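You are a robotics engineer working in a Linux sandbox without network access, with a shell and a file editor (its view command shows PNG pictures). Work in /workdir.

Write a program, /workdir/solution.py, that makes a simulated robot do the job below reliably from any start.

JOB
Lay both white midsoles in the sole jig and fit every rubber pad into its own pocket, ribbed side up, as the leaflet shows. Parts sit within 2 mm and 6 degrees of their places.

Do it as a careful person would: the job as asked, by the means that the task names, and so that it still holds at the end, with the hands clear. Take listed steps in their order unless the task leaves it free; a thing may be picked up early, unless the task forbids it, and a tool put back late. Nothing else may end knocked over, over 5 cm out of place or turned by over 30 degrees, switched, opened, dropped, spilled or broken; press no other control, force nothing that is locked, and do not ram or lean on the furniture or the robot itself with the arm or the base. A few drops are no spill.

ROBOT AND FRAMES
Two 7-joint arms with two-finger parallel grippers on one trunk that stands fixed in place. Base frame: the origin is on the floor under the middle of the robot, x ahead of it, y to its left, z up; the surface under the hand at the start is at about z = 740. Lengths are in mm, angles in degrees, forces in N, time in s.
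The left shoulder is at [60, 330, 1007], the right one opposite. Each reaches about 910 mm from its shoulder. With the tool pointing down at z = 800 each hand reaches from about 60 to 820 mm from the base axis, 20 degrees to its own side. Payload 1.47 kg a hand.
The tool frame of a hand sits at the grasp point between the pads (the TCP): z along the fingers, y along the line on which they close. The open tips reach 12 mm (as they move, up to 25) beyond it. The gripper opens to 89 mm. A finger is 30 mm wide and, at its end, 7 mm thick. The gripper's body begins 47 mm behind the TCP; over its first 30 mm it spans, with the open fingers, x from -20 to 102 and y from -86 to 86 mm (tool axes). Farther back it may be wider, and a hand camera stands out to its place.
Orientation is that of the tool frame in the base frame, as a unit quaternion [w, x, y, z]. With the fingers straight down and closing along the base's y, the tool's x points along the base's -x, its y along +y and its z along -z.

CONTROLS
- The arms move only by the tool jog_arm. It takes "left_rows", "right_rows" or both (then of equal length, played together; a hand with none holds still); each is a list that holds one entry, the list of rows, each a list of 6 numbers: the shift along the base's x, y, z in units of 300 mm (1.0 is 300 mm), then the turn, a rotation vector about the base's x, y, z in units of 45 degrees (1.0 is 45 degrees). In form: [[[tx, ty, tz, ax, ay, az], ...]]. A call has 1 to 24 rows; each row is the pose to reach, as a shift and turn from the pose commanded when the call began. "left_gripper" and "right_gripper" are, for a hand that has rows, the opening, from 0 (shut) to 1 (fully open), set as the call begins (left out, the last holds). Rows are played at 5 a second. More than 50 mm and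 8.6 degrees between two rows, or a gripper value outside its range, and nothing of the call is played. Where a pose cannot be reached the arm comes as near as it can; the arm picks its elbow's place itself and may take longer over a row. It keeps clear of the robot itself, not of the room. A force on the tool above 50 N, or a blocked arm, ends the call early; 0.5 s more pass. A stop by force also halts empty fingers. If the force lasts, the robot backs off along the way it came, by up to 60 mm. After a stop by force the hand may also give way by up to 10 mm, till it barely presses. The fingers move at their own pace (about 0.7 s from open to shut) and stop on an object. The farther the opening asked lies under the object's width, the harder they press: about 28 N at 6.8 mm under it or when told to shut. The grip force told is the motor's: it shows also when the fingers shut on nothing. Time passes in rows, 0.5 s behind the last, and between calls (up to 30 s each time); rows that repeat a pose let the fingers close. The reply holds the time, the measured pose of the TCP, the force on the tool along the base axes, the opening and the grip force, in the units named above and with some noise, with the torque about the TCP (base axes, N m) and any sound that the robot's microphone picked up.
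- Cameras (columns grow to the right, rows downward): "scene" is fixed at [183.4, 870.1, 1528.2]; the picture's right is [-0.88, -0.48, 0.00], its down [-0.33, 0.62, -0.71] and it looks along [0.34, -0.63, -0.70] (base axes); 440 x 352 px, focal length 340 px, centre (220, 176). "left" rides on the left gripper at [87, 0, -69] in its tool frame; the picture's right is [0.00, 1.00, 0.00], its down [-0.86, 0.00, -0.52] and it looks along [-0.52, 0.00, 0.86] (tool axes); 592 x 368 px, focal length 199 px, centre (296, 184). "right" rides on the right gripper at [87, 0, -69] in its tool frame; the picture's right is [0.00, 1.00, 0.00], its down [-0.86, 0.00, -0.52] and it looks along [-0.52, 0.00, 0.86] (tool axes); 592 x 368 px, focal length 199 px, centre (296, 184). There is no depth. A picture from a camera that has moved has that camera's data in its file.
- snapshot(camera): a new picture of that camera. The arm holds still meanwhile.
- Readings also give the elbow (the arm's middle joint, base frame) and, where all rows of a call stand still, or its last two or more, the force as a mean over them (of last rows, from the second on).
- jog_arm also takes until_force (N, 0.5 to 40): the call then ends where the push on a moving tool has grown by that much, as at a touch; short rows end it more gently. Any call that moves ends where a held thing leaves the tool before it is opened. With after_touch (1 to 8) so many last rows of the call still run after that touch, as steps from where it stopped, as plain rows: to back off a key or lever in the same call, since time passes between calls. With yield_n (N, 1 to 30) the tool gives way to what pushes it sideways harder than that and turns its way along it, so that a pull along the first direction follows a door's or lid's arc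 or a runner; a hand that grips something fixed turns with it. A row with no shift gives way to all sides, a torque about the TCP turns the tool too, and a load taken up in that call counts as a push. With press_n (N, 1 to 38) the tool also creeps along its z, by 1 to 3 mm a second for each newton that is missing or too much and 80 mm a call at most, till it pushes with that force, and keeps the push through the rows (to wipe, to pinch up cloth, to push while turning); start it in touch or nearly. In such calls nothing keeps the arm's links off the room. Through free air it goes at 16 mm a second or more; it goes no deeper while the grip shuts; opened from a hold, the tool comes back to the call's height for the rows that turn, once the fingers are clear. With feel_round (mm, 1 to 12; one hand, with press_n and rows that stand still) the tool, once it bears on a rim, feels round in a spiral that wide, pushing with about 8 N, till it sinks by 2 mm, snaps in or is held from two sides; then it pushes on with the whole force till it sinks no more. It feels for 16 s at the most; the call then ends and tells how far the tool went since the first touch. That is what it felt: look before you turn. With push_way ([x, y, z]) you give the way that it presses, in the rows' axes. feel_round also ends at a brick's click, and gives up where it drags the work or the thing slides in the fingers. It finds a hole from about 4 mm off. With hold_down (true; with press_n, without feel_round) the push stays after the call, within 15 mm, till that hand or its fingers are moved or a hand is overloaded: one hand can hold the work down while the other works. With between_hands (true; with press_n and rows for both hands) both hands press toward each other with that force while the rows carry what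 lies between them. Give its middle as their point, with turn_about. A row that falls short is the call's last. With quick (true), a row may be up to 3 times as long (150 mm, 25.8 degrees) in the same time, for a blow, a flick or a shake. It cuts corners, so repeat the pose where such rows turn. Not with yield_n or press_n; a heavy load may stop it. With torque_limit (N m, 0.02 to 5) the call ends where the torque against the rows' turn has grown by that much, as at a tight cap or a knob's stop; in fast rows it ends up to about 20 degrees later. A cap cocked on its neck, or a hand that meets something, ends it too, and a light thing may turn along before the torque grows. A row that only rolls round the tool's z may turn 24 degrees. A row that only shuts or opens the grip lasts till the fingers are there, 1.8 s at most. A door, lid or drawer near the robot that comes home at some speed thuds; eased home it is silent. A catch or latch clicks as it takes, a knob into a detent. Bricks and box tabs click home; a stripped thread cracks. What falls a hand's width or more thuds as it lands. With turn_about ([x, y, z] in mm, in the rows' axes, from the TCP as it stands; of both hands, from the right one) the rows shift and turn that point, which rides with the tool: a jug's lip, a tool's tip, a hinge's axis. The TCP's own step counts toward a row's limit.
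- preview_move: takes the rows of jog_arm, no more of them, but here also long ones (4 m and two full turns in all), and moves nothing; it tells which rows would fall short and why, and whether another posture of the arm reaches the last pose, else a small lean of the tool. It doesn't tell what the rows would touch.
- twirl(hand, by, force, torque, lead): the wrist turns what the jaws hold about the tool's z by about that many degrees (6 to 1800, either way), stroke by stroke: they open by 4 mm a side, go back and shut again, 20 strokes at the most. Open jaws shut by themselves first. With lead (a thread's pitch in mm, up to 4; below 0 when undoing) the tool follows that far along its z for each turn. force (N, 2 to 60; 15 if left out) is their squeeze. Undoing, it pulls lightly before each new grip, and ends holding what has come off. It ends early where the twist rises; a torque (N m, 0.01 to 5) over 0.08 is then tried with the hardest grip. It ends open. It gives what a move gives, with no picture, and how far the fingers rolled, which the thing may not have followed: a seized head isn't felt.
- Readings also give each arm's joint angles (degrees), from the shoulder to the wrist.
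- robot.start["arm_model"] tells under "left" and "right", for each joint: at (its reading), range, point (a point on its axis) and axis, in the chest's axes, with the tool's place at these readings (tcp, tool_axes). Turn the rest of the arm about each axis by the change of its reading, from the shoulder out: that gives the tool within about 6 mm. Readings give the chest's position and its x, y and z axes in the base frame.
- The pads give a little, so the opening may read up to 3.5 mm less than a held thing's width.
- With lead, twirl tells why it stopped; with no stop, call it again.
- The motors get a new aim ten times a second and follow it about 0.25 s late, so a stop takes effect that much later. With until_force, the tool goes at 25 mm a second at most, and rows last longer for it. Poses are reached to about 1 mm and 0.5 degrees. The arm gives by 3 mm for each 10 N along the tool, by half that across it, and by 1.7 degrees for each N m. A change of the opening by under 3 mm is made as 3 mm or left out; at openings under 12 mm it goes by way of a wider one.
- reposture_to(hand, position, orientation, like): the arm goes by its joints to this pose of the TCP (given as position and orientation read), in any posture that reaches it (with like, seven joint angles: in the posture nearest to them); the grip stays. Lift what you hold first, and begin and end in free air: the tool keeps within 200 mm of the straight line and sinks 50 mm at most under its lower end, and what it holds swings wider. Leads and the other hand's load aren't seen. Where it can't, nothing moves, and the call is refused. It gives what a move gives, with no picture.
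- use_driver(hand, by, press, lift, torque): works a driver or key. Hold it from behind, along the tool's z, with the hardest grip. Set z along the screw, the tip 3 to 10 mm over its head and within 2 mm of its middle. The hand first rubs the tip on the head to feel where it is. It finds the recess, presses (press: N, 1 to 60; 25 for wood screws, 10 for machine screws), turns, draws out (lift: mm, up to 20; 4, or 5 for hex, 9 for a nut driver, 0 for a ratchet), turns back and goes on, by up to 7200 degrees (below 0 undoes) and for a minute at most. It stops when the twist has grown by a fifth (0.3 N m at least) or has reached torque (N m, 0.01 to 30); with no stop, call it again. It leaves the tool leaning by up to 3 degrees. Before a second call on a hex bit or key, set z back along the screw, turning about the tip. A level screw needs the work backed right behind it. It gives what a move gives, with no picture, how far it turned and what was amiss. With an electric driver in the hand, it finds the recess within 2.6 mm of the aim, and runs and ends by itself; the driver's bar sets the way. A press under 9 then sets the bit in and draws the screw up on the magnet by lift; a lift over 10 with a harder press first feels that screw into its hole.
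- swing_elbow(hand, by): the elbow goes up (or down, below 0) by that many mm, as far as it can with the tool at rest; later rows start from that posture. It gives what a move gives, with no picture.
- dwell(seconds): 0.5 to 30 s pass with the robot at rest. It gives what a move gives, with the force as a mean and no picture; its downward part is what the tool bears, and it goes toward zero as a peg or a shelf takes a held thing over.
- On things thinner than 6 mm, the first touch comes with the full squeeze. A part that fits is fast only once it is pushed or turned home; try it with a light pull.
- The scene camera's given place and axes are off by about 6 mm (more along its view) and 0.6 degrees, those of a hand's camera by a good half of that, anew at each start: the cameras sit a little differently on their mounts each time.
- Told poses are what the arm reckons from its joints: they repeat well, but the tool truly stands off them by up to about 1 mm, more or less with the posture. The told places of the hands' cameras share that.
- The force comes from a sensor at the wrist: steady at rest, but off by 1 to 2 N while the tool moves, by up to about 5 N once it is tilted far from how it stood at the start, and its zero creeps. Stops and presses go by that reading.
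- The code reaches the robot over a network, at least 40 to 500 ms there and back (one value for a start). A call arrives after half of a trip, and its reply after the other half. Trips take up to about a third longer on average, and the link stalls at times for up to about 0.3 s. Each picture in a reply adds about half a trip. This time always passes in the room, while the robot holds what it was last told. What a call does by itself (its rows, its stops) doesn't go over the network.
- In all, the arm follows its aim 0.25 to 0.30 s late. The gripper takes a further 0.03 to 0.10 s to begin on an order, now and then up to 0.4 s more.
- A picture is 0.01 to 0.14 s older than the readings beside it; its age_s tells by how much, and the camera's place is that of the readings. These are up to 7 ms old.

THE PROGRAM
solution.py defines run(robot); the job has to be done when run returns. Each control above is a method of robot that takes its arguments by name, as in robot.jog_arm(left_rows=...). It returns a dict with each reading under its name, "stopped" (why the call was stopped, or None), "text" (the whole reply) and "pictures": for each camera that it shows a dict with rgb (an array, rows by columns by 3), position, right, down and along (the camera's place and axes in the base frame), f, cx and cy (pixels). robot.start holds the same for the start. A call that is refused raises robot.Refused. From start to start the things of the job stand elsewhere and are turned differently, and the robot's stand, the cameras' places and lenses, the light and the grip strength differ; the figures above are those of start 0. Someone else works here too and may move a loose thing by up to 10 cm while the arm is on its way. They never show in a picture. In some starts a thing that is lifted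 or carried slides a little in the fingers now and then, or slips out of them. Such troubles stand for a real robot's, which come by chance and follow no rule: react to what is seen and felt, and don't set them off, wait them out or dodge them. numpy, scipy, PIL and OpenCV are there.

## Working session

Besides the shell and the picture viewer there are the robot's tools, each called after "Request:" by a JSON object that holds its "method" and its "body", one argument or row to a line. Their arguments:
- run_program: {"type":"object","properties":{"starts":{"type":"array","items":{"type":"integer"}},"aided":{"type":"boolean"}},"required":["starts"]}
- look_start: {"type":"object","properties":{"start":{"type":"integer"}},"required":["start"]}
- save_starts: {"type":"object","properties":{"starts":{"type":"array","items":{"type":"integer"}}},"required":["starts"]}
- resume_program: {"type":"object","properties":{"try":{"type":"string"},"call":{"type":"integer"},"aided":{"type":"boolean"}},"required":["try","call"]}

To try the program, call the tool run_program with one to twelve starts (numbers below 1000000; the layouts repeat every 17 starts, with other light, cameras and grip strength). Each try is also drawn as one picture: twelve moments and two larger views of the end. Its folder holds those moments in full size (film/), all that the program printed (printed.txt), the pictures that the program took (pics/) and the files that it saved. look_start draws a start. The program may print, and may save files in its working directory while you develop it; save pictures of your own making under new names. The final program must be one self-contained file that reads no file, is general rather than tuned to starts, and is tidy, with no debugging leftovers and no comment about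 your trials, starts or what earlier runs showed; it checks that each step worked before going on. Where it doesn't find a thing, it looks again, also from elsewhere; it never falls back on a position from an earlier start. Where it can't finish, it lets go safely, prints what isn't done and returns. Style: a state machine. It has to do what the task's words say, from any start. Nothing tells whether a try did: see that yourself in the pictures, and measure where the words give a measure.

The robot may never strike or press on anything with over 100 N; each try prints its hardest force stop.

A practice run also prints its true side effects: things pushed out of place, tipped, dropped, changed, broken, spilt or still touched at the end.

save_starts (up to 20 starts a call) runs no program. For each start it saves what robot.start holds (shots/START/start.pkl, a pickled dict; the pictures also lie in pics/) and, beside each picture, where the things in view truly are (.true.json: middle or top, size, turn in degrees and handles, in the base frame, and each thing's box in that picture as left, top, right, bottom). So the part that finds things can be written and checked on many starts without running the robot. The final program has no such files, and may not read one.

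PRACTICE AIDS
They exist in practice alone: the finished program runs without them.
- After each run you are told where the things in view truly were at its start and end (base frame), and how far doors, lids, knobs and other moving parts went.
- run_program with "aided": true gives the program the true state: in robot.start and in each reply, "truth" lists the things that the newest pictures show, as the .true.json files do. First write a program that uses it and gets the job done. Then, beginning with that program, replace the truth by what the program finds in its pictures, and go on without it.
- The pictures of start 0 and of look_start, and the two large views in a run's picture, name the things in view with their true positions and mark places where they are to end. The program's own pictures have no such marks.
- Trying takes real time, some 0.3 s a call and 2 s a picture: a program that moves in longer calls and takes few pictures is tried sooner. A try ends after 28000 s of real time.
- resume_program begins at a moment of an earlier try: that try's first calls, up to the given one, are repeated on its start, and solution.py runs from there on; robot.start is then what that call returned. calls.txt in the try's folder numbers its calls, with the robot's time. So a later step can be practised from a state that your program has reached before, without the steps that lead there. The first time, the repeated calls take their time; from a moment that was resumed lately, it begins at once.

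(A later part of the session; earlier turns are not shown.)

```bash
cd /workdir && ls && cat src/g_job.py
```

```text
a.txt
avg.py
b.txt
b1.txt
b2.txt
ba1.py
bad1.pkl
bad2.pkl
bak
build.py
colstat.py
core.py
dbg.py
dev.py
drops.py
ed.py
episodes.pkl
exp_rec.py
geo.py
hem.py
jig_outline.pkl
lg.py
lib0.py
lib1.py
m1.png
m2.png
mos.py
mounts.pkl
o0.txt
o1.txt
pad_avg.pkl
pics
pins.npy
play.py
pockets.pkl
polys.py
res.py
runs
shots
sole_avg.npy
solution.py
src
srch.py
st.py
start0
stop.py
t0.py
t1.py
t10.py
t11.py
t12.py
t13.py
t14.py
t15.py
t16.py
t17.py
t18.py
t19.py
t2.py
t20.py
t21.py
t22.py
t23.py
t24.py
t25.py
t26.py
t3.py
t30.py
t31.py
t32.py
t33.py
t34.py
t35.py
t4.py
t40.py
t41.py
t42.py
t43.py
t44.py
t45.py
t46.py
t47.py
t48.py
t49.py
t5.py
t50.py
t51.py
t52.py
t53.py
t54.py
t55.py
t56.py
t57.py
t58.py
t59.py
t6.py
t60.py
t61.py
t62.py
t63.py
t64.py
t65.py
t7.py
t8.py
t9.py
tab.py
v0.png
v1.png
v2.png
v3.png
v4.png
v5.png
v6.png
v7.png
v8.png
v9.py
viz.py


# ---------------------------------------------------------------- the job

SURVEY_SPOTS, SURVEY_HEIGHT = ((375, 100), (635, 100), (665, 420), (395, 420)), 295.0
PARKING_SPOT, PARKING_HEIGHT = (480.0, 470.0), 210.0
WOUND_UP = 80.0
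NUDGES, PUSHES = ((0, 0), (1.3, 0), (-1.3, 0), (0, 1.2), (0, -1.2)), (5, 11)
CREEP_ALLOWED, SLIDES = 0.6, 4
PADS = ORDER[1:]
LIMITS = {'surveys': 20, 'calibrations': 6, 'inspections': 5, 'setbacks': 60, 'goes at one kind of part': 30}


class Setback(Exception):
    """A step has not worked, but the job can go on."""


class GiveUp(Exception):
    """The job cannot be finished."""


class Job:
    """The state machine: each state is a method that returns the next one.

    At first:                      start > survey > calibrate > take_stock > choose
    Each part:                     choose > locate (> gauge_bed) > approach > grip > carry > aim > insert > check
    One that lies badly for that:  ... grip > carry > lay_down > choose
    One that is hemmed in:         choose > locate > rescue > carry > lay_down > choose
    One that has fallen:           choose > search > locate, check, topple, or rescue > carry > lay_down
    After a setback:               recover > choose, or carry > lay_down with what the hand still holds
    When all parts are in:         choose > gauge_sole (> centre > gauge_sole) > choose > inspect > finish
    """

    def __init__(self, robot):
        self.robot, self.room = robot, Room()
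        self.arms = [Arm(robot, name) for name in ('left', 'right')]
        self.arm, self.parked, self.uncalibrated = self.arms[0], set(), list(self.arms)
        self.survey_views, self.decoys, self.fallen, self.uncentred, self.tries = [], [], [], set(), Counter()
        self.thing = self.plan = self.load = None
        self.grip_width, self.balks, self.survey_due = 0.0, 0, True

    def run(self):
        state = self.start
        while state != self.finish:
            try:
                state = state()
            except (Setback, self.robot.Refused) as trouble:
                print(f'{state.__name__}: {trouble}')
                state = self.recover
            except (ArithmeticError, LookupError, ValueError, cv2.error) as trouble:
                print(f'{state.__name__}: what was measured makes no sense ({trouble})')
                state, self.survey_due = self.recover, True
            except GiveUp as trouble:
                print(f'Giving up: {trouble}')
                state = self.finish
        self.finish()

    def count(self, what, of=None):
        self.tries[what, of] += 1
        if self.tries[what, of] > LIMITS[what]:
            raise GiveUp(f'too many {what}')
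        return self.tries[what, of]

    # ------------------------------------------------------------ moving and looking

    @property
    def carried(self):
        return self.load.points if self.load else NO_LOAD

    def move(self, *goals, opening=None):
        why = self.arm.move(*goals, opening=opening)
        if why:
            raise Setback(f'the {self.arm.name} hand stopped on its way ({why})')

    def rise(self):
        self.move(self.room.lifted(self.arm.aim, self.arm.opening, self.carried))

    def raise_elbow(self):
        """Swings the elbow back up, well above the table since the tool may sway."""
        arm = self.arm
        low, high = (self.room.lifted(arm.aim, arm.opening, self.carried, extra) for extra in (0, 60))
        self.move(low, high.moved(*-15 * heading(arm.outward(high.xyz))))
        arm.raise_elbow()

    def travel(self, goal, opening=None):
        """Takes the hand to a pose. The fingers move on the way or, if they have no room for that, at its end."""
        arm = self.arm
        self.parked.discard(arm)
        if arm.swivel > 70 and arm.winding < WOUND_UP:
            self.raise_elbow()
        way = self.room.route(arm, goal, arm.opening if opening is None else opening, self.carried)
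        if way is not None:
            self.move(*way, opening=opening)
        elif opening is not None:
            self.travel(goal)
            arm.set_opening(opening)
        else:
            raise Setback(f'no way for the {arm.name} hand')

    def park(self):
        arm = self.arm
        if arm not in self.parked:
            spot = np.r_[np.multiply(PARKING_SPOT, (1, arm.side)), self.room.table + PARKING_HEIGHT]
            turn = np.clip(arm.side * (arm.aim.yaw - arm.outward(arm.aim.xyz)), 40, 320)
            self.travel(upright(spot, arm.outward(spot) + arm.side * turn))
            if arm.winding > WOUND_UP / 3:
                arm.reposture()
            self.parked.add(arm)

    def use(self, arm):
        """Makes this the working arm; the other one gets out of its way."""
        for self.arm in sorted(self.arms, key=lambda other: other is arm):
            if self.arm is not arm or arm.winding > WOUND_UP:
                self.park()

    def best_sight(self, target, height, ahead, arms=None, about_yaw=0.0, leeway=180):
        """The arm that gets the best view of the target, and its pose for that."""
        options = []
        for arm in arms or self.arms:
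            yaws = arm.outward(target) + arm.side * np.arange(30, 331, 30)
            pose, cost = self.room.sight(arm, target, height, ahead, yaws[np.abs(wrap(yaws - about_yaw)) <= leeway])
            options.append((cost + (0 if arm is self.arm else 25), arm, pose))
        return min(options, key=lambda option: option[0])[1:]

    def look_from(self, arm, pose):
        if pose is None:
            raise Setback('no hand can get a view')
        self.use(arm)
        self.travel(pose, FULL_OPENING)
        return arm.look()

    def look_at(self, *args, **options):
        return self.look_from(*self.best_sight(*args, **options))

    def feel_height(self, xy, z, force):
        """The height of a surface that should be near z, felt with the shut fingers."""
        arm = self.arm
        poses = (Pose(np.r_[xy, z], arm.aim.yaw, lean * heading(arm.outward(xy))) for lean in range(0, 31, 3))
        poses = (pose.moved(*(pose.xyz - pose.world((0, 0, tip_length(0))))[:2], pose.overhang(0)) for pose in poses)
        pose = next((pose for pose in map(arm.unwound, poses) if workable(self.room, arm, pose, 0)), None)
        if pose is None:
            raise Setback('a surface to be felt is out of reach')
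        self.travel(pose.moved(z=13), 0)
        arm.touch(pose.moved(z=-9), force)
        height = arm.pose.xyz[2] - arm.pose.overhang(0)
        self.rise()
        return height

    def fit_beds(self, view):
        """The jig's place, by the lines around its empty beds."""
        lines = [shape_of('jig').lines[side] for side in self.room.open_sides('sole')]
        return fit_edges([view], lines, self.room.jig, (3, 3, 0, 2, 0, 0), (6, 3, 1.5))

    def sole_edges(self, side):
        sole = shape_of('sole', side)
        return [sole.rim, *(lip for kind, lip in sole.lips.items() if (kind, side) not in self.room.fitted)]

    def refit_sole(self, view, side):
        """Measures a midsole in the jig anew; tells whether it is still where it was."""
        view = copy(view)
        self.room.hide_fitted(view, PADS)
        fit = fit_edges([view], self.sole_edges(side), self.room.soles[side], (2, 2, 0, 1, 0, 0), (3.5, 2, 1.5))
        if fit.quality > 0.6:
            self.room.soles[side] = fit.place
        return fit.quality > 0.6

    def fit_held(self, place):
        """Looks how the part sits in the fingers. The jaws square up a pad, which leaves one way for it to be off."""
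        thing, view = self.thing, self.arm.look()
        if thing.kind == 'sole':
            spread = (1.5, 1.5, 1.5, 2, 1, 1) if self.load else (1.5, 1.5, 0, 2, 0, 0)
        else:
            spread = (1.5, 0.1, 0, 0.1, 0, 0)
        return view, fit_edges([view], thing.shape.edges, place, spread, (2.5, 1.5, 1), self.arm.pose.yaw)

    def look_again(self, why):
        """What is known of the table does not hold any more."""
        self.survey_due = True
        return Setback(why)

    # ------------------------------------------------------------ getting to know the table

    def start(self):
        for self.arm in self.arms:
            self.move(self.arm.aim.at_z(max(self.arm.aim.xyz[2], self.room.table + SURVEY_HEIGHT)))
        return self.survey

    def survey(self):
        """Pictures of the whole table from above, each time from somewhat other spots; finds leaflet and jig."""
        room, again = self.room, self.count('surveys') - 1
        aside = 25 * heading(135 * again)
        self.survey_views = []
        for arm in self.arms:
            self.use(arm)
            for spot in SURVEY_SPOTS:
                xyz = np.r_[(spot + aside) * (1, arm.side), room.table + SURVEY_HEIGHT]
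                self.travel(upright(xyz, arm.outward(xyz) + arm.side * 25), FULL_OPENING)
                self.survey_views.append((arm, arm.look()))
        self.place_leaflet()
        self.place_jig()
        self.survey_due = False
        return self.calibrate

    def place_leaflet(self):
        place, score = find_leaflet([view for _, view in self.survey_views if view.eye[0] > 480], self.room.table)
        if score > 0.4:
            self.room.leaflet = place

    def place_jig(self):
        """Finds the jig by the lines on it or, once those are covered, by a midsole that lies in it."""
        room, side = self.room, next(iter(self.room.soles), None)
        for _, view in sorted(self.survey_views, key=lambda pair: abs(pair[1].eye[1])):
            if side is None:
                shape = shape_of('jig')
                fit = find_part(view, shape, sheet_before(view, room.table + JIG_HEIGHT, 2.5), range(0, 360, 4))
            else:
                shape = shape_of('sole', side)
                sheet = Sheet(room.soles[side], 280, room.table + JIG_HEIGHT + SOLE_HEIGHT, 2.5)
                fit = find_part(view, shape, sheet, room.jig[3] + np.arange(-44, 45, 4), self.sole_edges(side))
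            if fit.quality > 0.7 and fit.count > 150:
                place = flat_place(shifted(fit.place, -shape.seat, 0), room.table, fit.place[3])
                if side is None or max(apart(place, room.jig)) > 3:
                    room.jig = place
                    room.soles = {side: room.seat('sole', side) for side in room.soles}
                room.middle = room.jig if room.middle is None else room.middle
                return
        raise self.look_again('the jig is not to be seen')

    def calibrate(self):
        """Finds how one hand's camera sits on its mount, with the empty jig as the gauge."""
        if not self.uncalibrated:
            return self.take_stock
        self.count('calibrations')
        room, arm = self.room, self.uncalibrated[-1]
        self.use(arm)
        views, middle = [], room.jig[:3] + (0, 0, JIG_HEIGHT)
        for turn in (40, 130, 230, 320):
            pose, _ = room.sight(arm, middle, 190, 60, [arm.outward(middle) + arm.side * turn])
            if pose is not None:
                self.travel(pose, FULL_OPENING)
                views.append(arm.look())
        sheet = Sheet(middle, 220, middle[2], 2.5)
        fits = [find_part(view, shape_of('jig'), sheet, room.jig[3] + np.array([-4, 0, 4])) for view in views]
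        if len(fits) < 3 or any(fit.quality < 0.7 or apart(fit.place, room.jig)[0] > 35 for fit in fits):
            raise self.look_again('the jig is not where it was seen')
        places = [fit.place for fit in fits]
        _, room.jig, gap = calibrate_mount(views, places, room.table)
        if gap > 0.45:
            raise self.look_again('the pictures of the jig do not agree')
        table = self.feel_height(shifted(room.jig, (0, -17), 0)[:2], room.table + JIG_HEIGHT + 4, 2) - JIG_HEIGHT
        if abs(table - room.table) > 3.5:
            raise self.look_again('the jig is not felt where it was seen')
        room.table = table if len(self.uncalibrated) == 2 else (table + room.table) / 2
        arm.mount, room.jig, _ = calibrate_mount(views, places, table)
        room.jig[2] = room.table
        self.uncalibrated.pop()
        return self.calibrate

    def take_stock(self):
        """Finds the loose midsoles and pads in the survey's pictures."""
        room, views = self.room, [view for _, view in self.survey_views]
        for arm, view in self.survey_views:
            view.eye, view.axes = view.camera(arm.mount)
        self.place_leaflet()
        for view in views:
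            room.hide_fitted(view, PADS)
            if room.leaflet is not None:
                view.hide(room.leaflet_solid(), 3)
        room.loose = [sole for side in room.open_sides('sole') for sole in self.loose_sole(views, side)]
        room.loose += self.loose_pads(views)
        return self.choose

    def loose_sole(self, views, side):
        """The midsole for this side, as a list of one or none. One that has fallen may be a poor fit."""
        room, found = self.room, []
        for view in sorted(views, key=lambda view: abs(view.eye[1])):
            sheet = sheet_before(view, room.table + SOLE_HEIGHT, 2.5)
            fit = find_part(view, shape_of('sole', side), sheet, range(0, 360, 5))
            sole = Thing('sole', flat_place(fit.place, room.table, fit.place[3]), side, fit.quality * (fit.count > 250))
            sole.astray = any(other.kind == 'sole' for other in self.fallen)
            if sole.score > 0.78:
                return [sole]
            found += [sole] if sole.astray else []
        return sorted(found, key=lambda sole: -sole.score)[:1]

    def loose_pads(self, views):
        """Of each kind, as many of the likeliest patches as pads are still missing."""
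        room, chosen = self.room, []
        taken = [shape_of('jig').footprint(room.jig), *(sole.shape.footprint(sole.place) for sole in room.loose)]
        pads = gather_pads([blob for view in views for blob in
                            pad_blobs(view, sheet_before(view, room.table + 6, 2.0), taken)], room.table)
        real = [pad for pad in pads if pad.score > 1]
        for pad in pads:
            xy, away = pad.place[None, :2], apart(pad.place, room.middle)[0]
< truncated lines 413-536 >
... = flat_place(thing.place, foot, thing.place[3])
        pose = hold.pose(place)
        self.move(pose.at_z(max(pose.xyz[2], ground + pose.overhang(hold.grip.width) + 0.5)))
        self.shut()
        across = heading(arm.pose.yaw + 90)
        place[:2] += across * (across @ (arm.pose.xyz - pose.xyz)[:2])
        if self.plan.side is not None:
            place[3] += arm.pose.yaw - pose.yaw
            _, fit = self.fit_held(place)
            if fit.quality < 0.5:
                self.let_go()
                raise Setback(f'the {thing.kind} does not show between the fingers')
            place = fit.place
        self.load = Load(thing.shape, place, arm.pose)
        return self.carry

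    def shut(self):
        """Shuts the fingers on the part, and lets go again if what they hold is not as wide as it should be."""
        width = self.plan.hold.grip.width
        self.arm.set_opening(0)
        self.grip_width, self.balks = self.arm.opening, 0
        if abs(self.grip_width + 1.5 - width) > (0.4 * width if self.plan.side is None else 2.5):
            self.let_go()
            raise Setback(f'the {self.thing.kind} is not between the fingers as it should be')

    def let_go(self):
        self.arm.set_opening(max(self.arm.opening + 7, self.plan.hold.opening if self.load is None else 0))
        self.load = None
        self.rise()

    def check_grip(self):
        if abs(self.arm.opening - self.grip_width) > (2 if self.plan.side is not None else 0.5 * self.grip_width):
            raise Setback(f'the grip on the {self.thing.kind} has changed')

    def putting_pose(self, place):
        pose, _ = putting_pose(self.room, self.arm, self.load, place, self.arm.opening)
        if pose is None:
            raise Setback(f'the place for the {self.thing.kind} is out of reach')
        return pose

    def carry(self):
        self.rise()
        self.check_grip()
        self.thing.failed_lines.clear()
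        goal = self.plan.goal if self.plan.side is None else self.room.seat(self.thing.kind, self.plan.side)
        self.travel(self.room.lifted(self.putting_pose(goal), self.arm.opening, self.carried))
        self.check_grip()
        return self.lay_down if self.plan.side is None else self.aim

    def lay_down(self):
        """Puts the part on the table. If it meets something too early at several spots, it hangs low in the fingers."""
        thing, arm, goal = self.thing, self.arm, self.plan.goal
        pose = self.putting_pose(goal)
        arm.touch(pose.moved(z=-6), 3)
        self.check_grip()
        early = arm.pose.xyz[2] - pose.xyz[2]
        if early > 6.5 + 12 * self.balks:
            self.balks += 1
            self.room.blocked_spots.append(goal[:2])
            raise Setback('something lies in the way')
        thing.astray |= early > 3
        thing.place = self.load.place(arm.pose)
        if not thing.astray:
            thing.place = flat_place(thing.place, self.room.table, thing.place[3])
        self.let_go()
        return self.choose

    def aim(self):
        """Sees the part in the fingers and its seat below it in one picture."""
        thing, room, place = self.thing, self.room, self.load.place(self.arm.pose)
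        view, fit = self.fit_held(place)
        shift, turn = apart(fit.place, place)
        if thing.kind == 'sole' and fit.quality > 0.7 and max(shift, turn, tilt_of(fit.place - place)) < 2.5:
            self.load = Load(thing.shape, fit.place, self.arm.pose)
        elif thing.kind == 'sole' or fit.quality < 0.4 or shift > 0.8:
            raise Setback(f'the {thing.kind} has slid in the fingers')
        view.hide(thing.shape.solid(fit.place))
        if room.soles:
            unmoved = self.refit_sole(view, -self.plan.side if thing.kind == 'sole' else self.plan.side)
        else:
            fit = self.fit_beds(view)
            unmoved = fit.quality > 0.6 and apart(fit.place, room.jig)[0] < 3
        if not unmoved:
            raise self.look_again('the jig is no longer where it was')
        return self.insert

    def insert(self):
        """Lowers the part until it meets something. If that is too high up, pushes harder, then tries to the side."""
        thing, arm = self.thing, self.arm
        seat = self.room.seat(thing.kind, self.plan.side)
        pose = self.putting_pose(seat)
        corner = seat[2] - pose.world(self.carried)[:, 2].min()
        entry = corner + (PIN_HEIGHT if thing.kind == 'sole' else POCKET_DEPTH)
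        under_fingers = {'sole': 0.0, 'flex': PAD_HEIGHT}.get(thing.kind, POCKET_DEPTH)
        home = max(corner, seat[2] + under_fingers - pose.xyz[2] + pose.overhang(arm.opening + 1.5))
        for nudge in NUDGES:
            at = pose.moved(*turned(nudge, pose.yaw))
            self.move(arm.aim.at_z(max(arm.aim.xyz[2], at.xyz[2] + entry + 3)), at.moved(z=entry + 3))
            for force in PUSHES[:1 if thing.kind == 'sole' else 2]:
                arm.touch(at.moved(z=home - 7), force)
                self.check_grip()
                short = arm.pose.xyz[2] - pose.xyz[2] - home
                if short < -4:
                    raise self.look_again('nothing was felt where the seat should be')
                if short < min(2.2, (entry - home) / 2):
                    return self.check
        raise Setback(f'the {thing.kind} does not go into its seat')

    def check(self):
        """Sees whether the part lies in its seat. A pad that the fingers did not take all the way is pressed home."""
        kind, side, room = self.thing.kind, self.plan.side, self.room
        if kind == 'sole':
            room.soles[side] = room.seat('sole', side)
        room.fitted.add((kind, side))
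        room.loose.remove(self.thing)
        self.uncentred.add(side)
        if self.load:
            self.let_go()
        home = self.press(kind, side) if kind == 'flex' or (self.thing.astray and kind != 'sole') else True
        self.move(self.arm.aim.moved(z=15), opening=70)
        if not (home and self.shows_seated(self.arm.look(), kind, side)):
            self.confirm(kind, side, home)
        print(f'{kind} {side:+d} is in')
        return self.choose

    def press(self, kind, side):
        """Presses on a pad; tells whether its top lies as high as it should."""
        point = shifted(self.room.seat(kind, side), shape_of(kind, side).grips[0].point, PAD_HEIGHT)
        return abs(self.feel_height(point[:2], point[2], 8) - point[2]) < 1.8

    def look_over(self, side):
        return self.look_at(self.room.soles[side][:3] + (0, 0, SOLE_HEIGHT), 150, 55)

    def shows_seated(self, view, kind, side):
        room = self.room
        if not self.refit_sole(view, side):
            return False
        seat, place = room.seat(kind, side), room.soles[side]
        if kind != 'sole':
            view = copy(view)
            room.hide_fitted(view, PADS, but=(kind, side))
            rim = shape_of(kind, side).rim._replace(foot=POCKET_DEPTH)
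            place, quality, *_ = fit_edges([view], [rim], seat, (2, 2, 0, 3, 0, 0), (2.5, 1.5, 1))
            if quality < 0.55 or not pocket_filled(view, kind, side, room.soles[side]):
                return False
        shift, turn = apart(place, seat)
        return shift < (3 if kind == 'sole' else 1.6) and turn < 4

    def confirm(self, kind, side, home=True):
        """Settles a doubt about a part by a look from above and by pressing. One that is not in its seat is astray."""
        room, view = self.room, self.look_over(side)
        if home and self.shows_seated(view, kind, side):
            return
        if kind != 'sole':
            if not self.refit_sole(view, side):
                raise self.look_again('the jig is no longer where it was')
            if pocket_filled(view, kind, side, room.soles[side]) and self.press(kind, side):
                return
        self.thing, self.plan = Thing(kind, room.seat(kind, side), side), None
        room.loose.append(self.thing)
        room.fitted.remove((kind, side))
        if kind == 'sole':
            del room.soles[side]
        self.lose()
        raise Setback(f'the {kind} does not lie in its seat')

    # ------------------------------------------------------------ trouble

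    def lose(self):
        self.thing.astray, self.load = True, None
        self.fallen.append(self.thing)

    def recover(self):
        """Gets the hand up, and whatever it holds back onto the table."""
        self.count('setbacks')
        arm, thing = self.arm, self.thing
        if self.load:
            arm.set_opening(0)
            place = self.load.place(arm.pose)
            if arm.opening < 4:
                thing.place = flat_place(place, self.room.table, place[3])
                self.lose()
        self.rise()
        if not self.load:
            return self.choose
        self.grip_width = arm.opening
        for tilt in (self.plan.goal[4:], place[4:]):
            goal = shifting_goal(self.room, thing, self.plan.hold, self.load, np.r_[place[:4], tilt])
            if goal is not None:
                self.plan = Plan(self.plan.hold, goal, None)
                return self.carry
        raise GiveUp(f'no free place for the {thing.kind}')

    def search(self):
        """Looks from three sides for a part that is astray, and tells how it lies."""
        thing, room = self.thing, self.room
        finder = (SoleFinder if thing.kind == 'sole' else PadFinder)(room, thing)
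        first = None
        for turn in (0, 120, 240):
            about = {} if first is None else {'about_yaw': first + turn, 'leeway': 40}
            arm, pose = self.best_sight(finder.near, finder.height, 85, **about)
            if pose is not None or first is None:
                finder.add(self.look_from(arm, pose))
                first = pose.yaw if first is None else first
        if not finder.find():
            self.decoys.append(thing)
            raise self.look_again(f'the {thing.kind} that fell is not to be seen')
        if not thing.astray:
            return self.locate
        self.fallen.append(thing)
        if self.plan and self.plan.side in room.open_sides(thing.kind) and tilt_of(thing.place) < 25:
            off_seat = thing.shape.middle(thing.place) - thing.shape.middle(room.seat(thing.kind, self.plan.side))
            if np.linalg.norm(off_seat) < 4.5 and finder.right_side_up():
                return self.check
        self.plan = Rescue(room, self.arms, thing).plan()
        if self.plan is None:
            raise self.look_again(f'no way to take the {thing.kind} as it lies')
        return self.topple if isinstance(self.plan, Push) else self.rescue

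    def topple(self):
        """Tips over a pad that stands on edge, away from its ribs."""
        thing, (arm, begin, end) = self.thing, self.plan
        self.plan = None
        self.use(arm)
        self.travel(begin, 0)
        thing.place = flat_place(end.xyz, self.room.table, thing.place[3])
        arm.move(end, stride=5)
        self.rise()
        return self.choose

    def rescue(self):
        """Takes up a part that is astray or hemmed in."""
        thing, hold = self.thing, self.plan.hold
        thing.failed_lines.append(hold.grip.line)
        thing.tried_pitches.append(hold.pitch)
        self.use(hold.arm)
        arm, pose = hold.arm, hold.pose(thing.place)
        self.travel(self.room.lifted(pose, hold.opening), hold.opening)
        if arm.touch(pose, 2):
            self.move(arm.aim.moved(z=0.8 + pose.overhang(hold.grip.width) - pose.overhang(arm.opening)))
        self.shut()
        self.load = Load(thing.shape, thing.place, arm.pose)
        return self.carry

    # ------------------------------------------------------------ the end

    def gauge_sole(self):
        """Measures a midsole against the jig's rim, since it creeps between the pins while pads are pushed in."""
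        room, side = self.room, max(self.uncentred)
        self.tries['gaugings', side] += 1
        if self.tries['gaugings', side] <= SLIDES:
            top, inward = room.soles[side][:3] + (0, 0, SOLE_HEIGHT), room.jig[3] + 90 * (1 - side)
            view = self.look_at(top, 230, 25, about_yaw=inward, leeway=16)
            in_view = self.refit_sole(view, side)
            room.hide_fitted(view, ORDER)
            fit = fit_edges([view], [shape_of('jig').rim], room.jig, (3, 3, 0, 2, 0, 0), (4, 2, 1.5))
            if not in_view or fit.quality < 0.6:
                raise self.look_again('the jig is no longer where it was')
            room.jig, footprint = fit.place, shape_of('sole', side).footprint
            creep = np.linalg.norm(footprint(room.soles[side]) - footprint(room.seat('sole', side)), axis=1).max()
            if creep > CREEP_ALLOWED:
                return self.centre
        self.uncentred.remove(side)
        return self.choose

    def centre(self):
        """Rests the open finger tips on the heel and ball pads, and slides the midsole to the middle of its bed."""
        room, arm, side = self.room, self.arm, max(self.uncentred)
        height = SOLE_HEIGHT - POCKET_DEPTH + PAD_HEIGHT + tip_length(FULL_OPENING)
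        begin, end = (arm.unwound(upright(shifted(place, (0, -14), height)[:3], place[3] + 90 * (1 - side)))
                      for place in (room.soles[side], room.seat('sole', side)))
        if workable(room, arm, begin, FULL_OPENING):
            self.travel(begin.moved(z=6), FULL_OPENING)
            if arm.touch(begin.moved(z=-6), 2) and abs(arm.aim.xyz[2] - begin.xyz[2]) < 3:
                pressed = arm.aim.xyz[2] - 2
                arm.move(arm.aim.at_z(pressed), end.at_z(pressed), end.at_z(pressed + 4), stride=0.6)
            self.rise()
        return self.gauge_sole

    def inspect(self):
        """Looks over both soles from above."""
        self.count('inspections')
        for side in SIDES:
            view = self.look_over(side)
            if not self.refit_sole(view, side):
                raise self.look_again('the jig is no longer where it was')
            for kind in PADS:
                if not self.shows_seated(view, kind, side):
                    self.confirm(kind, side)
        return self.finish

    def finish(self):
        """Lets go of anything held, takes the hands back to where they began and tells what is left undone."""
        for self.arm in sorted(self.arms, key=lambda arm: arm is not self.arm):
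            try:
                if self.load:
                    self.arm.touch(self.arm.aim.at_z(self.room.table), 3)
                    self.let_go()
                self.park()
                self.travel(self.arm.home, FULL_OPENING)
            except (Setback, self.robot.Refused) as trouble:
                print(f'finish: {trouble}')
        undone = [f'{kind} {side:+d}' for kind in ORDER for side in self.room.open_sides(kind)]
        print('Not done: ' + ', '.join(undone) if undone else 'All parts are in their places.')


def run(robot):
    Job(robot).run()
```

```bash
cd /workdir && cat build.py res.py dbg.py t56.py t63.py | head -250; ls runs | tail -20; wc -l src/*
```

```text
import sys,glob
parts=sorted(glob.glob('/workdir/src/[a-h]_*.py'))
core=''.join(open(p).read() for p in parts)
open('/workdir/core.py','w').write(core)
if len(sys.argv)>1:
    extra=''.join(open(p).read() for p in sys.argv[1:] if p!='final')
    open('/workdir/solution.py','w').write(core+extra)
# usage: res.py run call [python statements run on job j] -> solution.py that resumes the job at 'choose'
import sys,pickle,base64,subprocess
from lg import *
d,call=sys.argv[1],int(sys.argv[2]); L=[l for l in shots('runs/'+d) if l['call']<=call]; l=L[-1]
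S={k:l[k] for k in ('table','jig','soles','fitted','leaflet','loose','lookalikes')}; S['hand']=l['hand']; S['arms']={}
for h in ('left','right'):
    m=[x for x in L if x['hand']==h][-1]; r=m['reply']; R=Rotation.from_quat(np.roll(r[h+'_orientation'],-1)).as_matrix()
    S['arms'][h]=(m['mount'],(m['told'][0]-r[h+'_position'])@R,m['told'][1]@R)
subprocess.run(['python','build.py','dbg.py',*sys.argv[4:]])
open('solution.py','a').write(f'''
import base64
def _make(spy):
    S=pickle.loads(base64.b64decode({base64.b64encode(pickle.dumps(S))!r}))
    spy.start=dict(spy.start); spy.start['pictures']={{h:dict(position=np.zeros(3),right=[1,0,0],down=[0,1,0],along=[0,0,1]) for h in ('left','right')}}
    j=Job(spy); room=j.room; j.uncalibrated=[]; j.survey_due=False
    for a in j.arms:
        a.mount,a.eye,a.lens=S['arms'][a.name]; a.aim=a.unwound(a.pose); a.home=a.unwound(upright((430,170*a.side,1050),0))
        if a.name==S['hand']: j.arm=a
    for k in ('table','jig','soles','fitted','leaflet'): setattr(room,k,S[k])
    room.middle=room.jig; room.lookalikes=[Thing(k,p) for k,p in S['lookalikes']]
    for k,s,p,me in S['loose']:
        t=Thing(k,p,s); room.loose.append(t)
        if me: j.thing=t
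    j.start=j.choose
    {sys.argv[3] if len(sys.argv)>3 else ''}
    return j
''')


# ---- development harness
import pickle, sys, time, traceback
_LOG = []
_fit_edges = fit_edges
def _r(x, n=1): return np.round(x, n).tolist()
def fit_edges(views, edges, start, *a, **k):
    f = _fit_edges(views, edges, start, *a, **k)
    who = sys._getframe(1).f_code.co_name
    if who in ('fit_beds', 'refit_sole', 'fit_held', 'shows_seated', 'approach', 'gauge_sole'):
        print('     fit', who, 'q', round(f.quality, 2), 'n', f.count, 'mis', round(f.misfit, 2), 'd', _r(f.place - np.array(start)))
        _LOG.append(dict(kind='fit', who=who, state=_J[0].state, part=_J[0].thing and _J[0].thing.kind, fit=tuple(f), start=np.array(start), shot=_J[0].shots - 1))
    return f
_SEEN = set(); _J = [None]; _HOOK = []
class Spy:
    def __init__(s, robot): s.r = robot; s.start = robot.start; s.last = robot.start; s.Refused = robot.Refused; s.n = 0
    def __getattr__(s, name):
        def call(**k):
            j = _J[0]
            if _HOOK and name == 'jog_arm':
                r = _HOOK[0](s, j, k)
                if r: return r
            r = getattr(s.r, name)(**k); s.n += 1
            if name == 'snapshot':
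                j.shots += 1; a = j.arm
                if j.shots == 1: print('     keys', list(r))
                if j.state in ('grip', 'aim', 'check', 'recover') and j.thing and r.get('truth'):
                    at = j.load.place(a.pose) if j.load else j.thing.place
                    ts = [t for t in r['truth'] if j.thing.kind in t['name'] and 'jig' not in t['name']]
                    if ts:
                        t = min(ts, key=lambda t: np.linalg.norm(np.array(t['centre']) - at[:3]))
                        print('     truth', t['name'], 'off', _r(np.array(t['centre']) - at[:3] - (0, 0, j.thing.shape.height / 2)), 'tilt', t['tilt'], 'z', t['foot_top_z'])
                _LOG.append(dict(kind='shot', state=j.state, hand=k['camera'], pic=r['pictures'][k['camera']], mount=a.mount, call=s.n, told=(a.pose.world(a.eye), a.lens @ a.pose.axes.T), truth=r.get('truth'),
                                 reply={q: v for q, v in a.reply.items() if q not in ('pictures', 'truth', 'text', 'arm_model')},
                                 thing=j.thing and (j.thing.kind, j.thing.side, j.thing.place.copy()), load=j.load and j.load.place(a.pose),
                                 jig=j.room.jig, soles=dict(j.room.soles), fitted=set(j.room.fitted), side=j.plan and j.plan.side, table=j.room.table,
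                                 loose=[(t.kind, t.side, t.place.copy(), t is j.thing) for t in j.room.loose], leaflet=j.room.leaflet, lookalikes=[(t.kind, t.place.copy()) for t in j.room.lookalikes]))
            else:
                s.last = r
                if r['stopped'] and 'until_force' not in k: print('     STOP', name, r['stopped'])
                if name == 'jog_arm' and 'out of reach' in r['text']: print('     NOTE', [x for x in r['text'].split('\n') if 'out of reach' in x], r[j.arm.name + '_joint angles'])
                if 'until_force' in k:
                    import re
                    key = re.sub(r'[-0-9.]+', '#', str(r['stopped']))
                    if key not in _SEEN or max([abs(float(x)) for x in re.findall(r'([0-9.]+) N', str(r['stopped']))] + [0]) > 20: _SEEN.add(key); print('     STOPTEXT', s.n, r['stopped'])
                    h = j.arm.name; print('     touch', _r(r[h + '_position'], 2), 'f', _r(r[h + '_wrist_force']), 'w', r[h + '_gripper_width'], '' if r['stopped'] else 'NONE')
                if name != 'jog_arm': print('     ', name, r[j.arm.name + '_joint angles'], r['t'])
            return r
        return call
_PREV = [None]
def _wrap_state(name):
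    f = getattr(Job, name)
    def g(self):
        self.state = name
        extra = ''
        if name in ('approach', 'rescue'):
            h = self.plan.hold; extra = f'{self.thing.kind} {self.thing.side} at {_r(self.thing.place)} {h.arm.name} line {h.grip.line:.0f} w {h.grip.width:.1f} flip {h.flip} pitch {h.pitch} depth {h.depth:.1f} -> {self.plan.side} {_r(self.plan.goal)}'
        if name == 'insert':
            seat = self.room.seat(self.thing.kind, self.plan.side); p, t = putting_pose(self.room, self.arm, self.load, seat, self.arm.opening)
            extra = f'want {p and _r(p.xyz, 2)} tilt {t} w {self.arm.opening}'
        if name in ('centre', 'choose') and _PREV[0] == 'gauge_sole':
            r = self.room; extra = 'CREEP ' + str([(sd, _r(np.r_[turned(r.soles[sd][:2] - r.seat('sole', sd)[:2], -r.jig[3]), wrap(r.soles[sd][3] - r.jig[3])], 2)) for sd in SIDES]) + self.arm.name + str(_r(self.arm.aim.lean, 0))
        _PREV[0] = name
        if name == 'choose' and self.tries.get('said') != self.tries['surveys', None]:
            self.tries['said'] = self.tries['surveys', None]
            extra = f'table {self.room.table:.2f} jig {self.room.jig is not None and _r(self.room.jig[:4])} leaflet {self.room.leaflet is not None and _r(self.room.leaflet[:4])} ' + str([(t.kind, round(float(t.score), 1), _r(t.place[:2], 0)) for t in self.room.loose])
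        print(f'[{self.robot.n} t={self.robot.last["t"]:.0f}] {name} {extra}')
        return f(self)
    g.__name__ = name
    setattr(Job, name, g)
for _n in 'start survey calibrate take_stock choose locate gauge_bed search approach grip carry lay_down aim insert check recover inspect finish rescue topple gauge_sole centre'.split():
    if hasattr(Job, _n): _wrap_state(_n)
def _wrap_find(C):
    f = C.find
    def g(self):
        t0 = time.time(); ok = f(self); t = self.thing; m = t.shape.middle(t.place)
        ts = [x for l in _LOG[-8:] if l['kind'] == 'shot' and l['state'] == 'search' for x in l['truth'] or [] if t.kind in x['name'] and 'jig' not in x['name']][::-1]
        tr = min(ts, key=lambda x: round(np.linalg.norm(np.array(x['centre']) - m) / 10)) if ts else None
        print(f"found {t.kind} {ok} astray {t.astray} at {_r(m, 0)} tilt {tilt_of(t.place):.0f} in {time.time() - t0:.0f}s; truth", tr and (_r(np.array(tr['centre']) - m, 0), tr['tilt']))
        return ok
    C.find = g
_wrap_find(PadFinder); _wrap_find(SoleFinder)
_print = print
_OUT = None
def print(*a, **k):
    k.pop('file', None); _print(*a, file=_OUT, **k); _OUT.flush()
    t = str(a[0]) if a else ''
    if not t.startswith((' ', '[')) and not t.endswith('is in'): _print(f'[{_J[0].robot.n}]', t.replace('hand stopped on its way', '').replace('; the commanded pose is now the measured one', '').replace('the held thing left the tool', 'SLIP'), **k)
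def _make(spy): return Job(spy)
def run(robot):
    global _OUT; _OUT = open('full.txt', 'w')
    j = _make(Spy(robot)); j.shots = 0; _J[0] = j
    try: j.run()
    except Exception: print(traceback.format_exc())
    pickle.dump(_LOG, open('log.pkl', 'wb'))
from lg import *
import glob,sys
rows={}
for d in sorted(sum([glob.glob(f'runs/{p}*') for p in sys.argv[1:]],[])):
    L=[l for l in shots(d) if l['state']=='inspect']
    if not L: continue
    T={}
    for l in L:
        for t in l['truth']: T[t['name'],tuple(np.round(np.array(t['centre'][:2])/8))]=t
    T=list(T.values()); j=[t for t in T if t['name']=='sole jig'][0]; J=flat_place(j['centre'],740,j['yaw']); n=0; o=[]
    for side in SIDES:
        seat=shifted(J,shape_of('sole',side).seat,12)
        s=min((t for t in T if t['name']=='midsole'),key=lambda t:np.linalg.norm(np.array(t['centre'][:2])-seat[:2]))
        off=turned(np.array(s['centre'][:2])-seat[:2],-J[3])*(side,1); o.append((*off,wrap(s['yaw']-J[3])*side)); rows.setdefault('sole',[]).append(o[-1])
        S=flat_place(s['centre'],752,s['yaw'])
        for k in PADS:
            ps=shifted(S,shape_of(k,side).seat,13)
            p=min((t for t in T if t['name'].startswith(k) and 'lift' not in t['name']),key=lambda t:np.linalg.norm(np.array(t['centre'][:2])-ps[:2]))
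            off=turned(np.array(p['centre'][:2])-ps[:2],-S[3])*(side,1); rows.setdefault(k,[]).append((*off,wrap(p['yaw']-S[3])*side,p['centre'][2],p['tilt'])); n+=np.linalg.norm(off)<3
    print(d[5:],n,np.round(o,1).tolist())
for k,v in rows.items(): v=np.array(v); print(k,'mean',v.mean(0),'min',v.min(0),'max',v.max(0))
print(j)
import pickle,glob,numpy as np,collections,sys
from core import *
np.set_printoptions(precision=2,suppress=True,linewidth=200)
R=collections.defaultdict(list)
for d in sorted(sum([glob.glob(f'runs/{p}_*/log.pkl') for p in sys.argv[1:]],[])):
    L=pickle.load(open(d,'rb')); S=[l for l in L if l['kind']=='shot']; last=None
    for l in L:
        if l['kind']=='fit' and l['who']=='refit_sole' and l['fit'][1]>0.6:
            sh=S[l['shot']]; J=sh['jig']; p=l['fit'][0]; loc=turned(p[:2]-J[:2],-J[3]); side=1 if loc[0]<0 else -1
            off=np.r_[(loc-shape_of('sole',side).seat)*(side,1),wrap(p[3]-J[3])*side]
            if l['state']=='aim' and l['part']!='sole': last=(l['part'],side,off); R['before',l['part']].append(off)
            elif l['state']=='check' and last and last[:2]==(l['part'],side): R['move',l['part']].append(off-last[2]); last=None
            elif l['state']=='check' and l['part']=='sole': R['before','sole'].append(off)
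            elif l['state']=='inspect': R['before','end'].append(off)
for w in ('before','move'):
    for k in (*ORDER,'end'):
        v=np.array(R[w,k])
        if len(v): print(w,k,len(v),'mean',v.mean(0),'sd',v.std(0),'min',v.min(0),'max',v.max(0))
038_start2024
038_start2025
038_start2026
039_start2027
039_start2028
039_start2029
039_start2030
039_start2031
039_start2032
039_start2033
039_start2034
039_start2035
040_start2036
040_start2037
040_start2038
040_start2039
040_start2040
040_start2041
040_start2042
040_start2043
   260 src/a_model.py
   177 src/b_vision.py
   196 src/c_arm.py
   173 src/d_room.py
   365 src/e_find.py
   236 src/f_plan.py
   725 src/g_job.py
  2132 total
```

```bash
cd /workdir && sed -n 265,395p src/g_job.py
```

```text
        for view in views:
            room.hide_fitted(view, PADS)
            if room.leaflet is not None:
                view.hide(room.leaflet_solid(), 3)
        room.loose = [sole for side in room.open_sides('sole') for sole in self.loose_sole(views, side)]
        room.loose += self.loose_pads(views)
        return self.choose

    def loose_sole(self, views, side):
        """The midsole for this side, as a list of one or none. One that has fallen may be a poor fit."""
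        room, found = self.room, []
        for view in sorted(views, key=lambda view: abs(view.eye[1])):
            sheet = sheet_before(view, room.table + SOLE_HEIGHT, 2.5)
            fit = find_part(view, shape_of('sole', side), sheet, range(0, 360, 5))
            sole = Thing('sole', flat_place(fit.place, room.table, fit.place[3]), side, fit.quality * (fit.count > 250))
            sole.astray = any(other.kind == 'sole' for other in self.fallen)
            if sole.score > 0.78:
                return [sole]
            found += [sole] if sole.astray else []
        return sorted(found, key=lambda sole: -sole.score)[:1]

    def loose_pads(self, views):
        """Of each kind, as many of the likeliest patches as pads are still missing."""
        room, chosen = self.room, []
        taken = [shape_of('jig').footprint(room.jig), *(sole.shape.footprint(sole.place) for sole in room.loose)]
        pads = gather_pads([blob for view in views for blob in
                            pad_blobs(view, sheet_before(view, room.table + 6, 2.0), taken)], room.table)
        real = [pad for pad in pads if pad.score > 1]
        for pad in pads:
            xy, away = pad.place[None, :2], apart(pad.place, room.middle)[0]
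            pad.score *= np.clip(np.exp((440 - away) / 45), 0.05, 1) * (xy[0, 0] > 205 and away < 620)
            pad.score *= 0.3 ** sum(gap_outside(outline, xy)[0] < 12 for outline in taken)
            pad.score *= 0.3 ** sum(pad.is_like(other) for other in self.decoys)
            gaps = [apart(pad.place, other.place)[0] for other in self.fallen if other.kind == pad.kind]
            pad.astray = bool(gaps) and not any(pad.is_like(other) for other in room.lookalikes)
            pad.score *= 4 if pad.astray and min(gaps) < 110 else 1
        for kind in PADS:
            best = sorted((pad for pad in pads if pad.kind == kind and pad.score > 0.03), key=lambda pad: -pad.score)
            chosen += best[:len(room.open_sides(kind))]
        if not self.fallen:
            room.lookalikes = [pad for pad in real if pad not in chosen]
        return chosen

    # ------------------------------------------------------------ one part

    def choose(self):
        """Takes the next part in the leaflet's order."""
        if self.survey_due:
            return self.survey
        kind = next((kind for kind in ORDER if self.room.open_sides(kind)), None)
        if kind is None:
            return self.gauge_sole if self.uncentred else self.inspect
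        things = [thing for thing in self.room.loose if thing.kind == kind]
        if not things:
            return self.survey
        self.count('goes at one kind of part', kind)
        last = self.thing.place if self.thing else self.room.jig
        self.thing = min(things, key=lambda thing: apart(thing.place, last)[0])
        return self.search if self.thing.astray else self.locate

    def locate(self):
        """Looks at the part from near by and plans its move."""
        thing, before = self.thing, self.thing.place
        if not (self.locate_sole() if thing.kind == 'sole' else self.locate_pad()):
            self.decoys.append(thing)
            raise self.look_again(f'no {thing.kind} where one was expected')
        if apart(thing.place, before)[0] > 12:
            thing.failed_lines.clear()
        self.plan = plan_move(self.room, self.arms, thing)
        if self.plan is None or finger_room(self.room, thing, self.plan.hold) < 0.5:
            way_out = Rescue(self.room, self.arms, thing).plan()
            if way_out:
                self.plan = way_out
                return self.rescue
        if self.plan is None:
            raise self.look_again(f'no way to take the {thing.kind}')
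        return self.gauge_bed if thing.kind == 'sole' and self.plan.side else self.approach

    def locate_sole(self):
        thing, top = self.thing, self.thing.place[:3] + (0, 0, SOLE_HEIGHT)
        fit = find_part(self.look_at(top, 170, 65), thing.shape, Sheet(top, 220, top[2], 2.0), range(0, 360, 5))
        if fit.quality > 0.78:
            thing.place = flat_place(fit.place, self.room.table, fit.place[3])
        return fit.quality > 0.78

    def locate_pad(self):
        """Tells which of the pair it is and which way it points, from more than one side if that is a close call."""
        thing, room = self.thing, self.room
        misfits, fits, yaw, leeway = Counter(), {}, 0.0, 180
        for _ in range(3):
            view = self.look_at(thing.place[:3] + (0, 0, PAD_HEIGHT), 120, 20, about_yaw=yaw, leeway=leeway)
            room.hide_fitted(view, PADS)
            readings, ribs = identify_pad(view, thing.kind, thing.place)
            if ribs < RIBS_SHOW or readings[0][1].quality < 0.6:
                break
            yaw, leeway = self.arm.aim.yaw + 135, 62
            for side, fit in readings:
                key = next((key for key in fits if key[0] == side and abs(wrap(key[1] - fit.place[3])) < 90),
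                           (side, fit.place[3]))
                misfits[key] += fit.misfit
                fits[key] = min(fit, fits.get(key, fit), key=lambda one: one.misfit)
            first, second = sorted(misfits.values())[:2]
            if second - first > 0.09:
                break
        sides = room.open_sides(thing.kind) if thing.kind not in ALIKE else SIDES
        key = min((key for key in fits if key[0] in sides), key=misfits.get, default=None)
        if key is None or fits[key].quality < 0.65:
            return False
        thing.side, thing.place = key[0], fits[key].place
        for other in room.loose:
            if other.side is None and not other.astray and apart(other.place, thing.place)[0] < 95:
                (side, fit), *_ = identify_pad(view, other.kind, other.place)[0]
                if fit.quality > 0.8 and fit.count > 120:
                    other.side, other.place = side, fit.place
        return True

    def gauge_bed(self):
        """Measures a midsole's bed with the hand that will bring it, since the midsole will hide it."""
        hold, seat, room = self.plan.hold, self.plan.goal, self.room
        view = self.look_at(seat[:3], 165, 55, [hold.arm], hold.pose(seat).yaw, 62)
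        room.hide_fitted(view, ORDER)
        fit = self.fit_beds(view)
        if fit.quality < 0.7:
            raise self.look_again('the jig is no longer where it was')
        room.jig = fit.place
        return self.approach

    def approach(self):
        """Brings the open fingers over the part and makes sure that it is still there."""
        thing, hold = self.thing, self.plan.hold
        thing.failed_lines.append(hold.grip.line)
```

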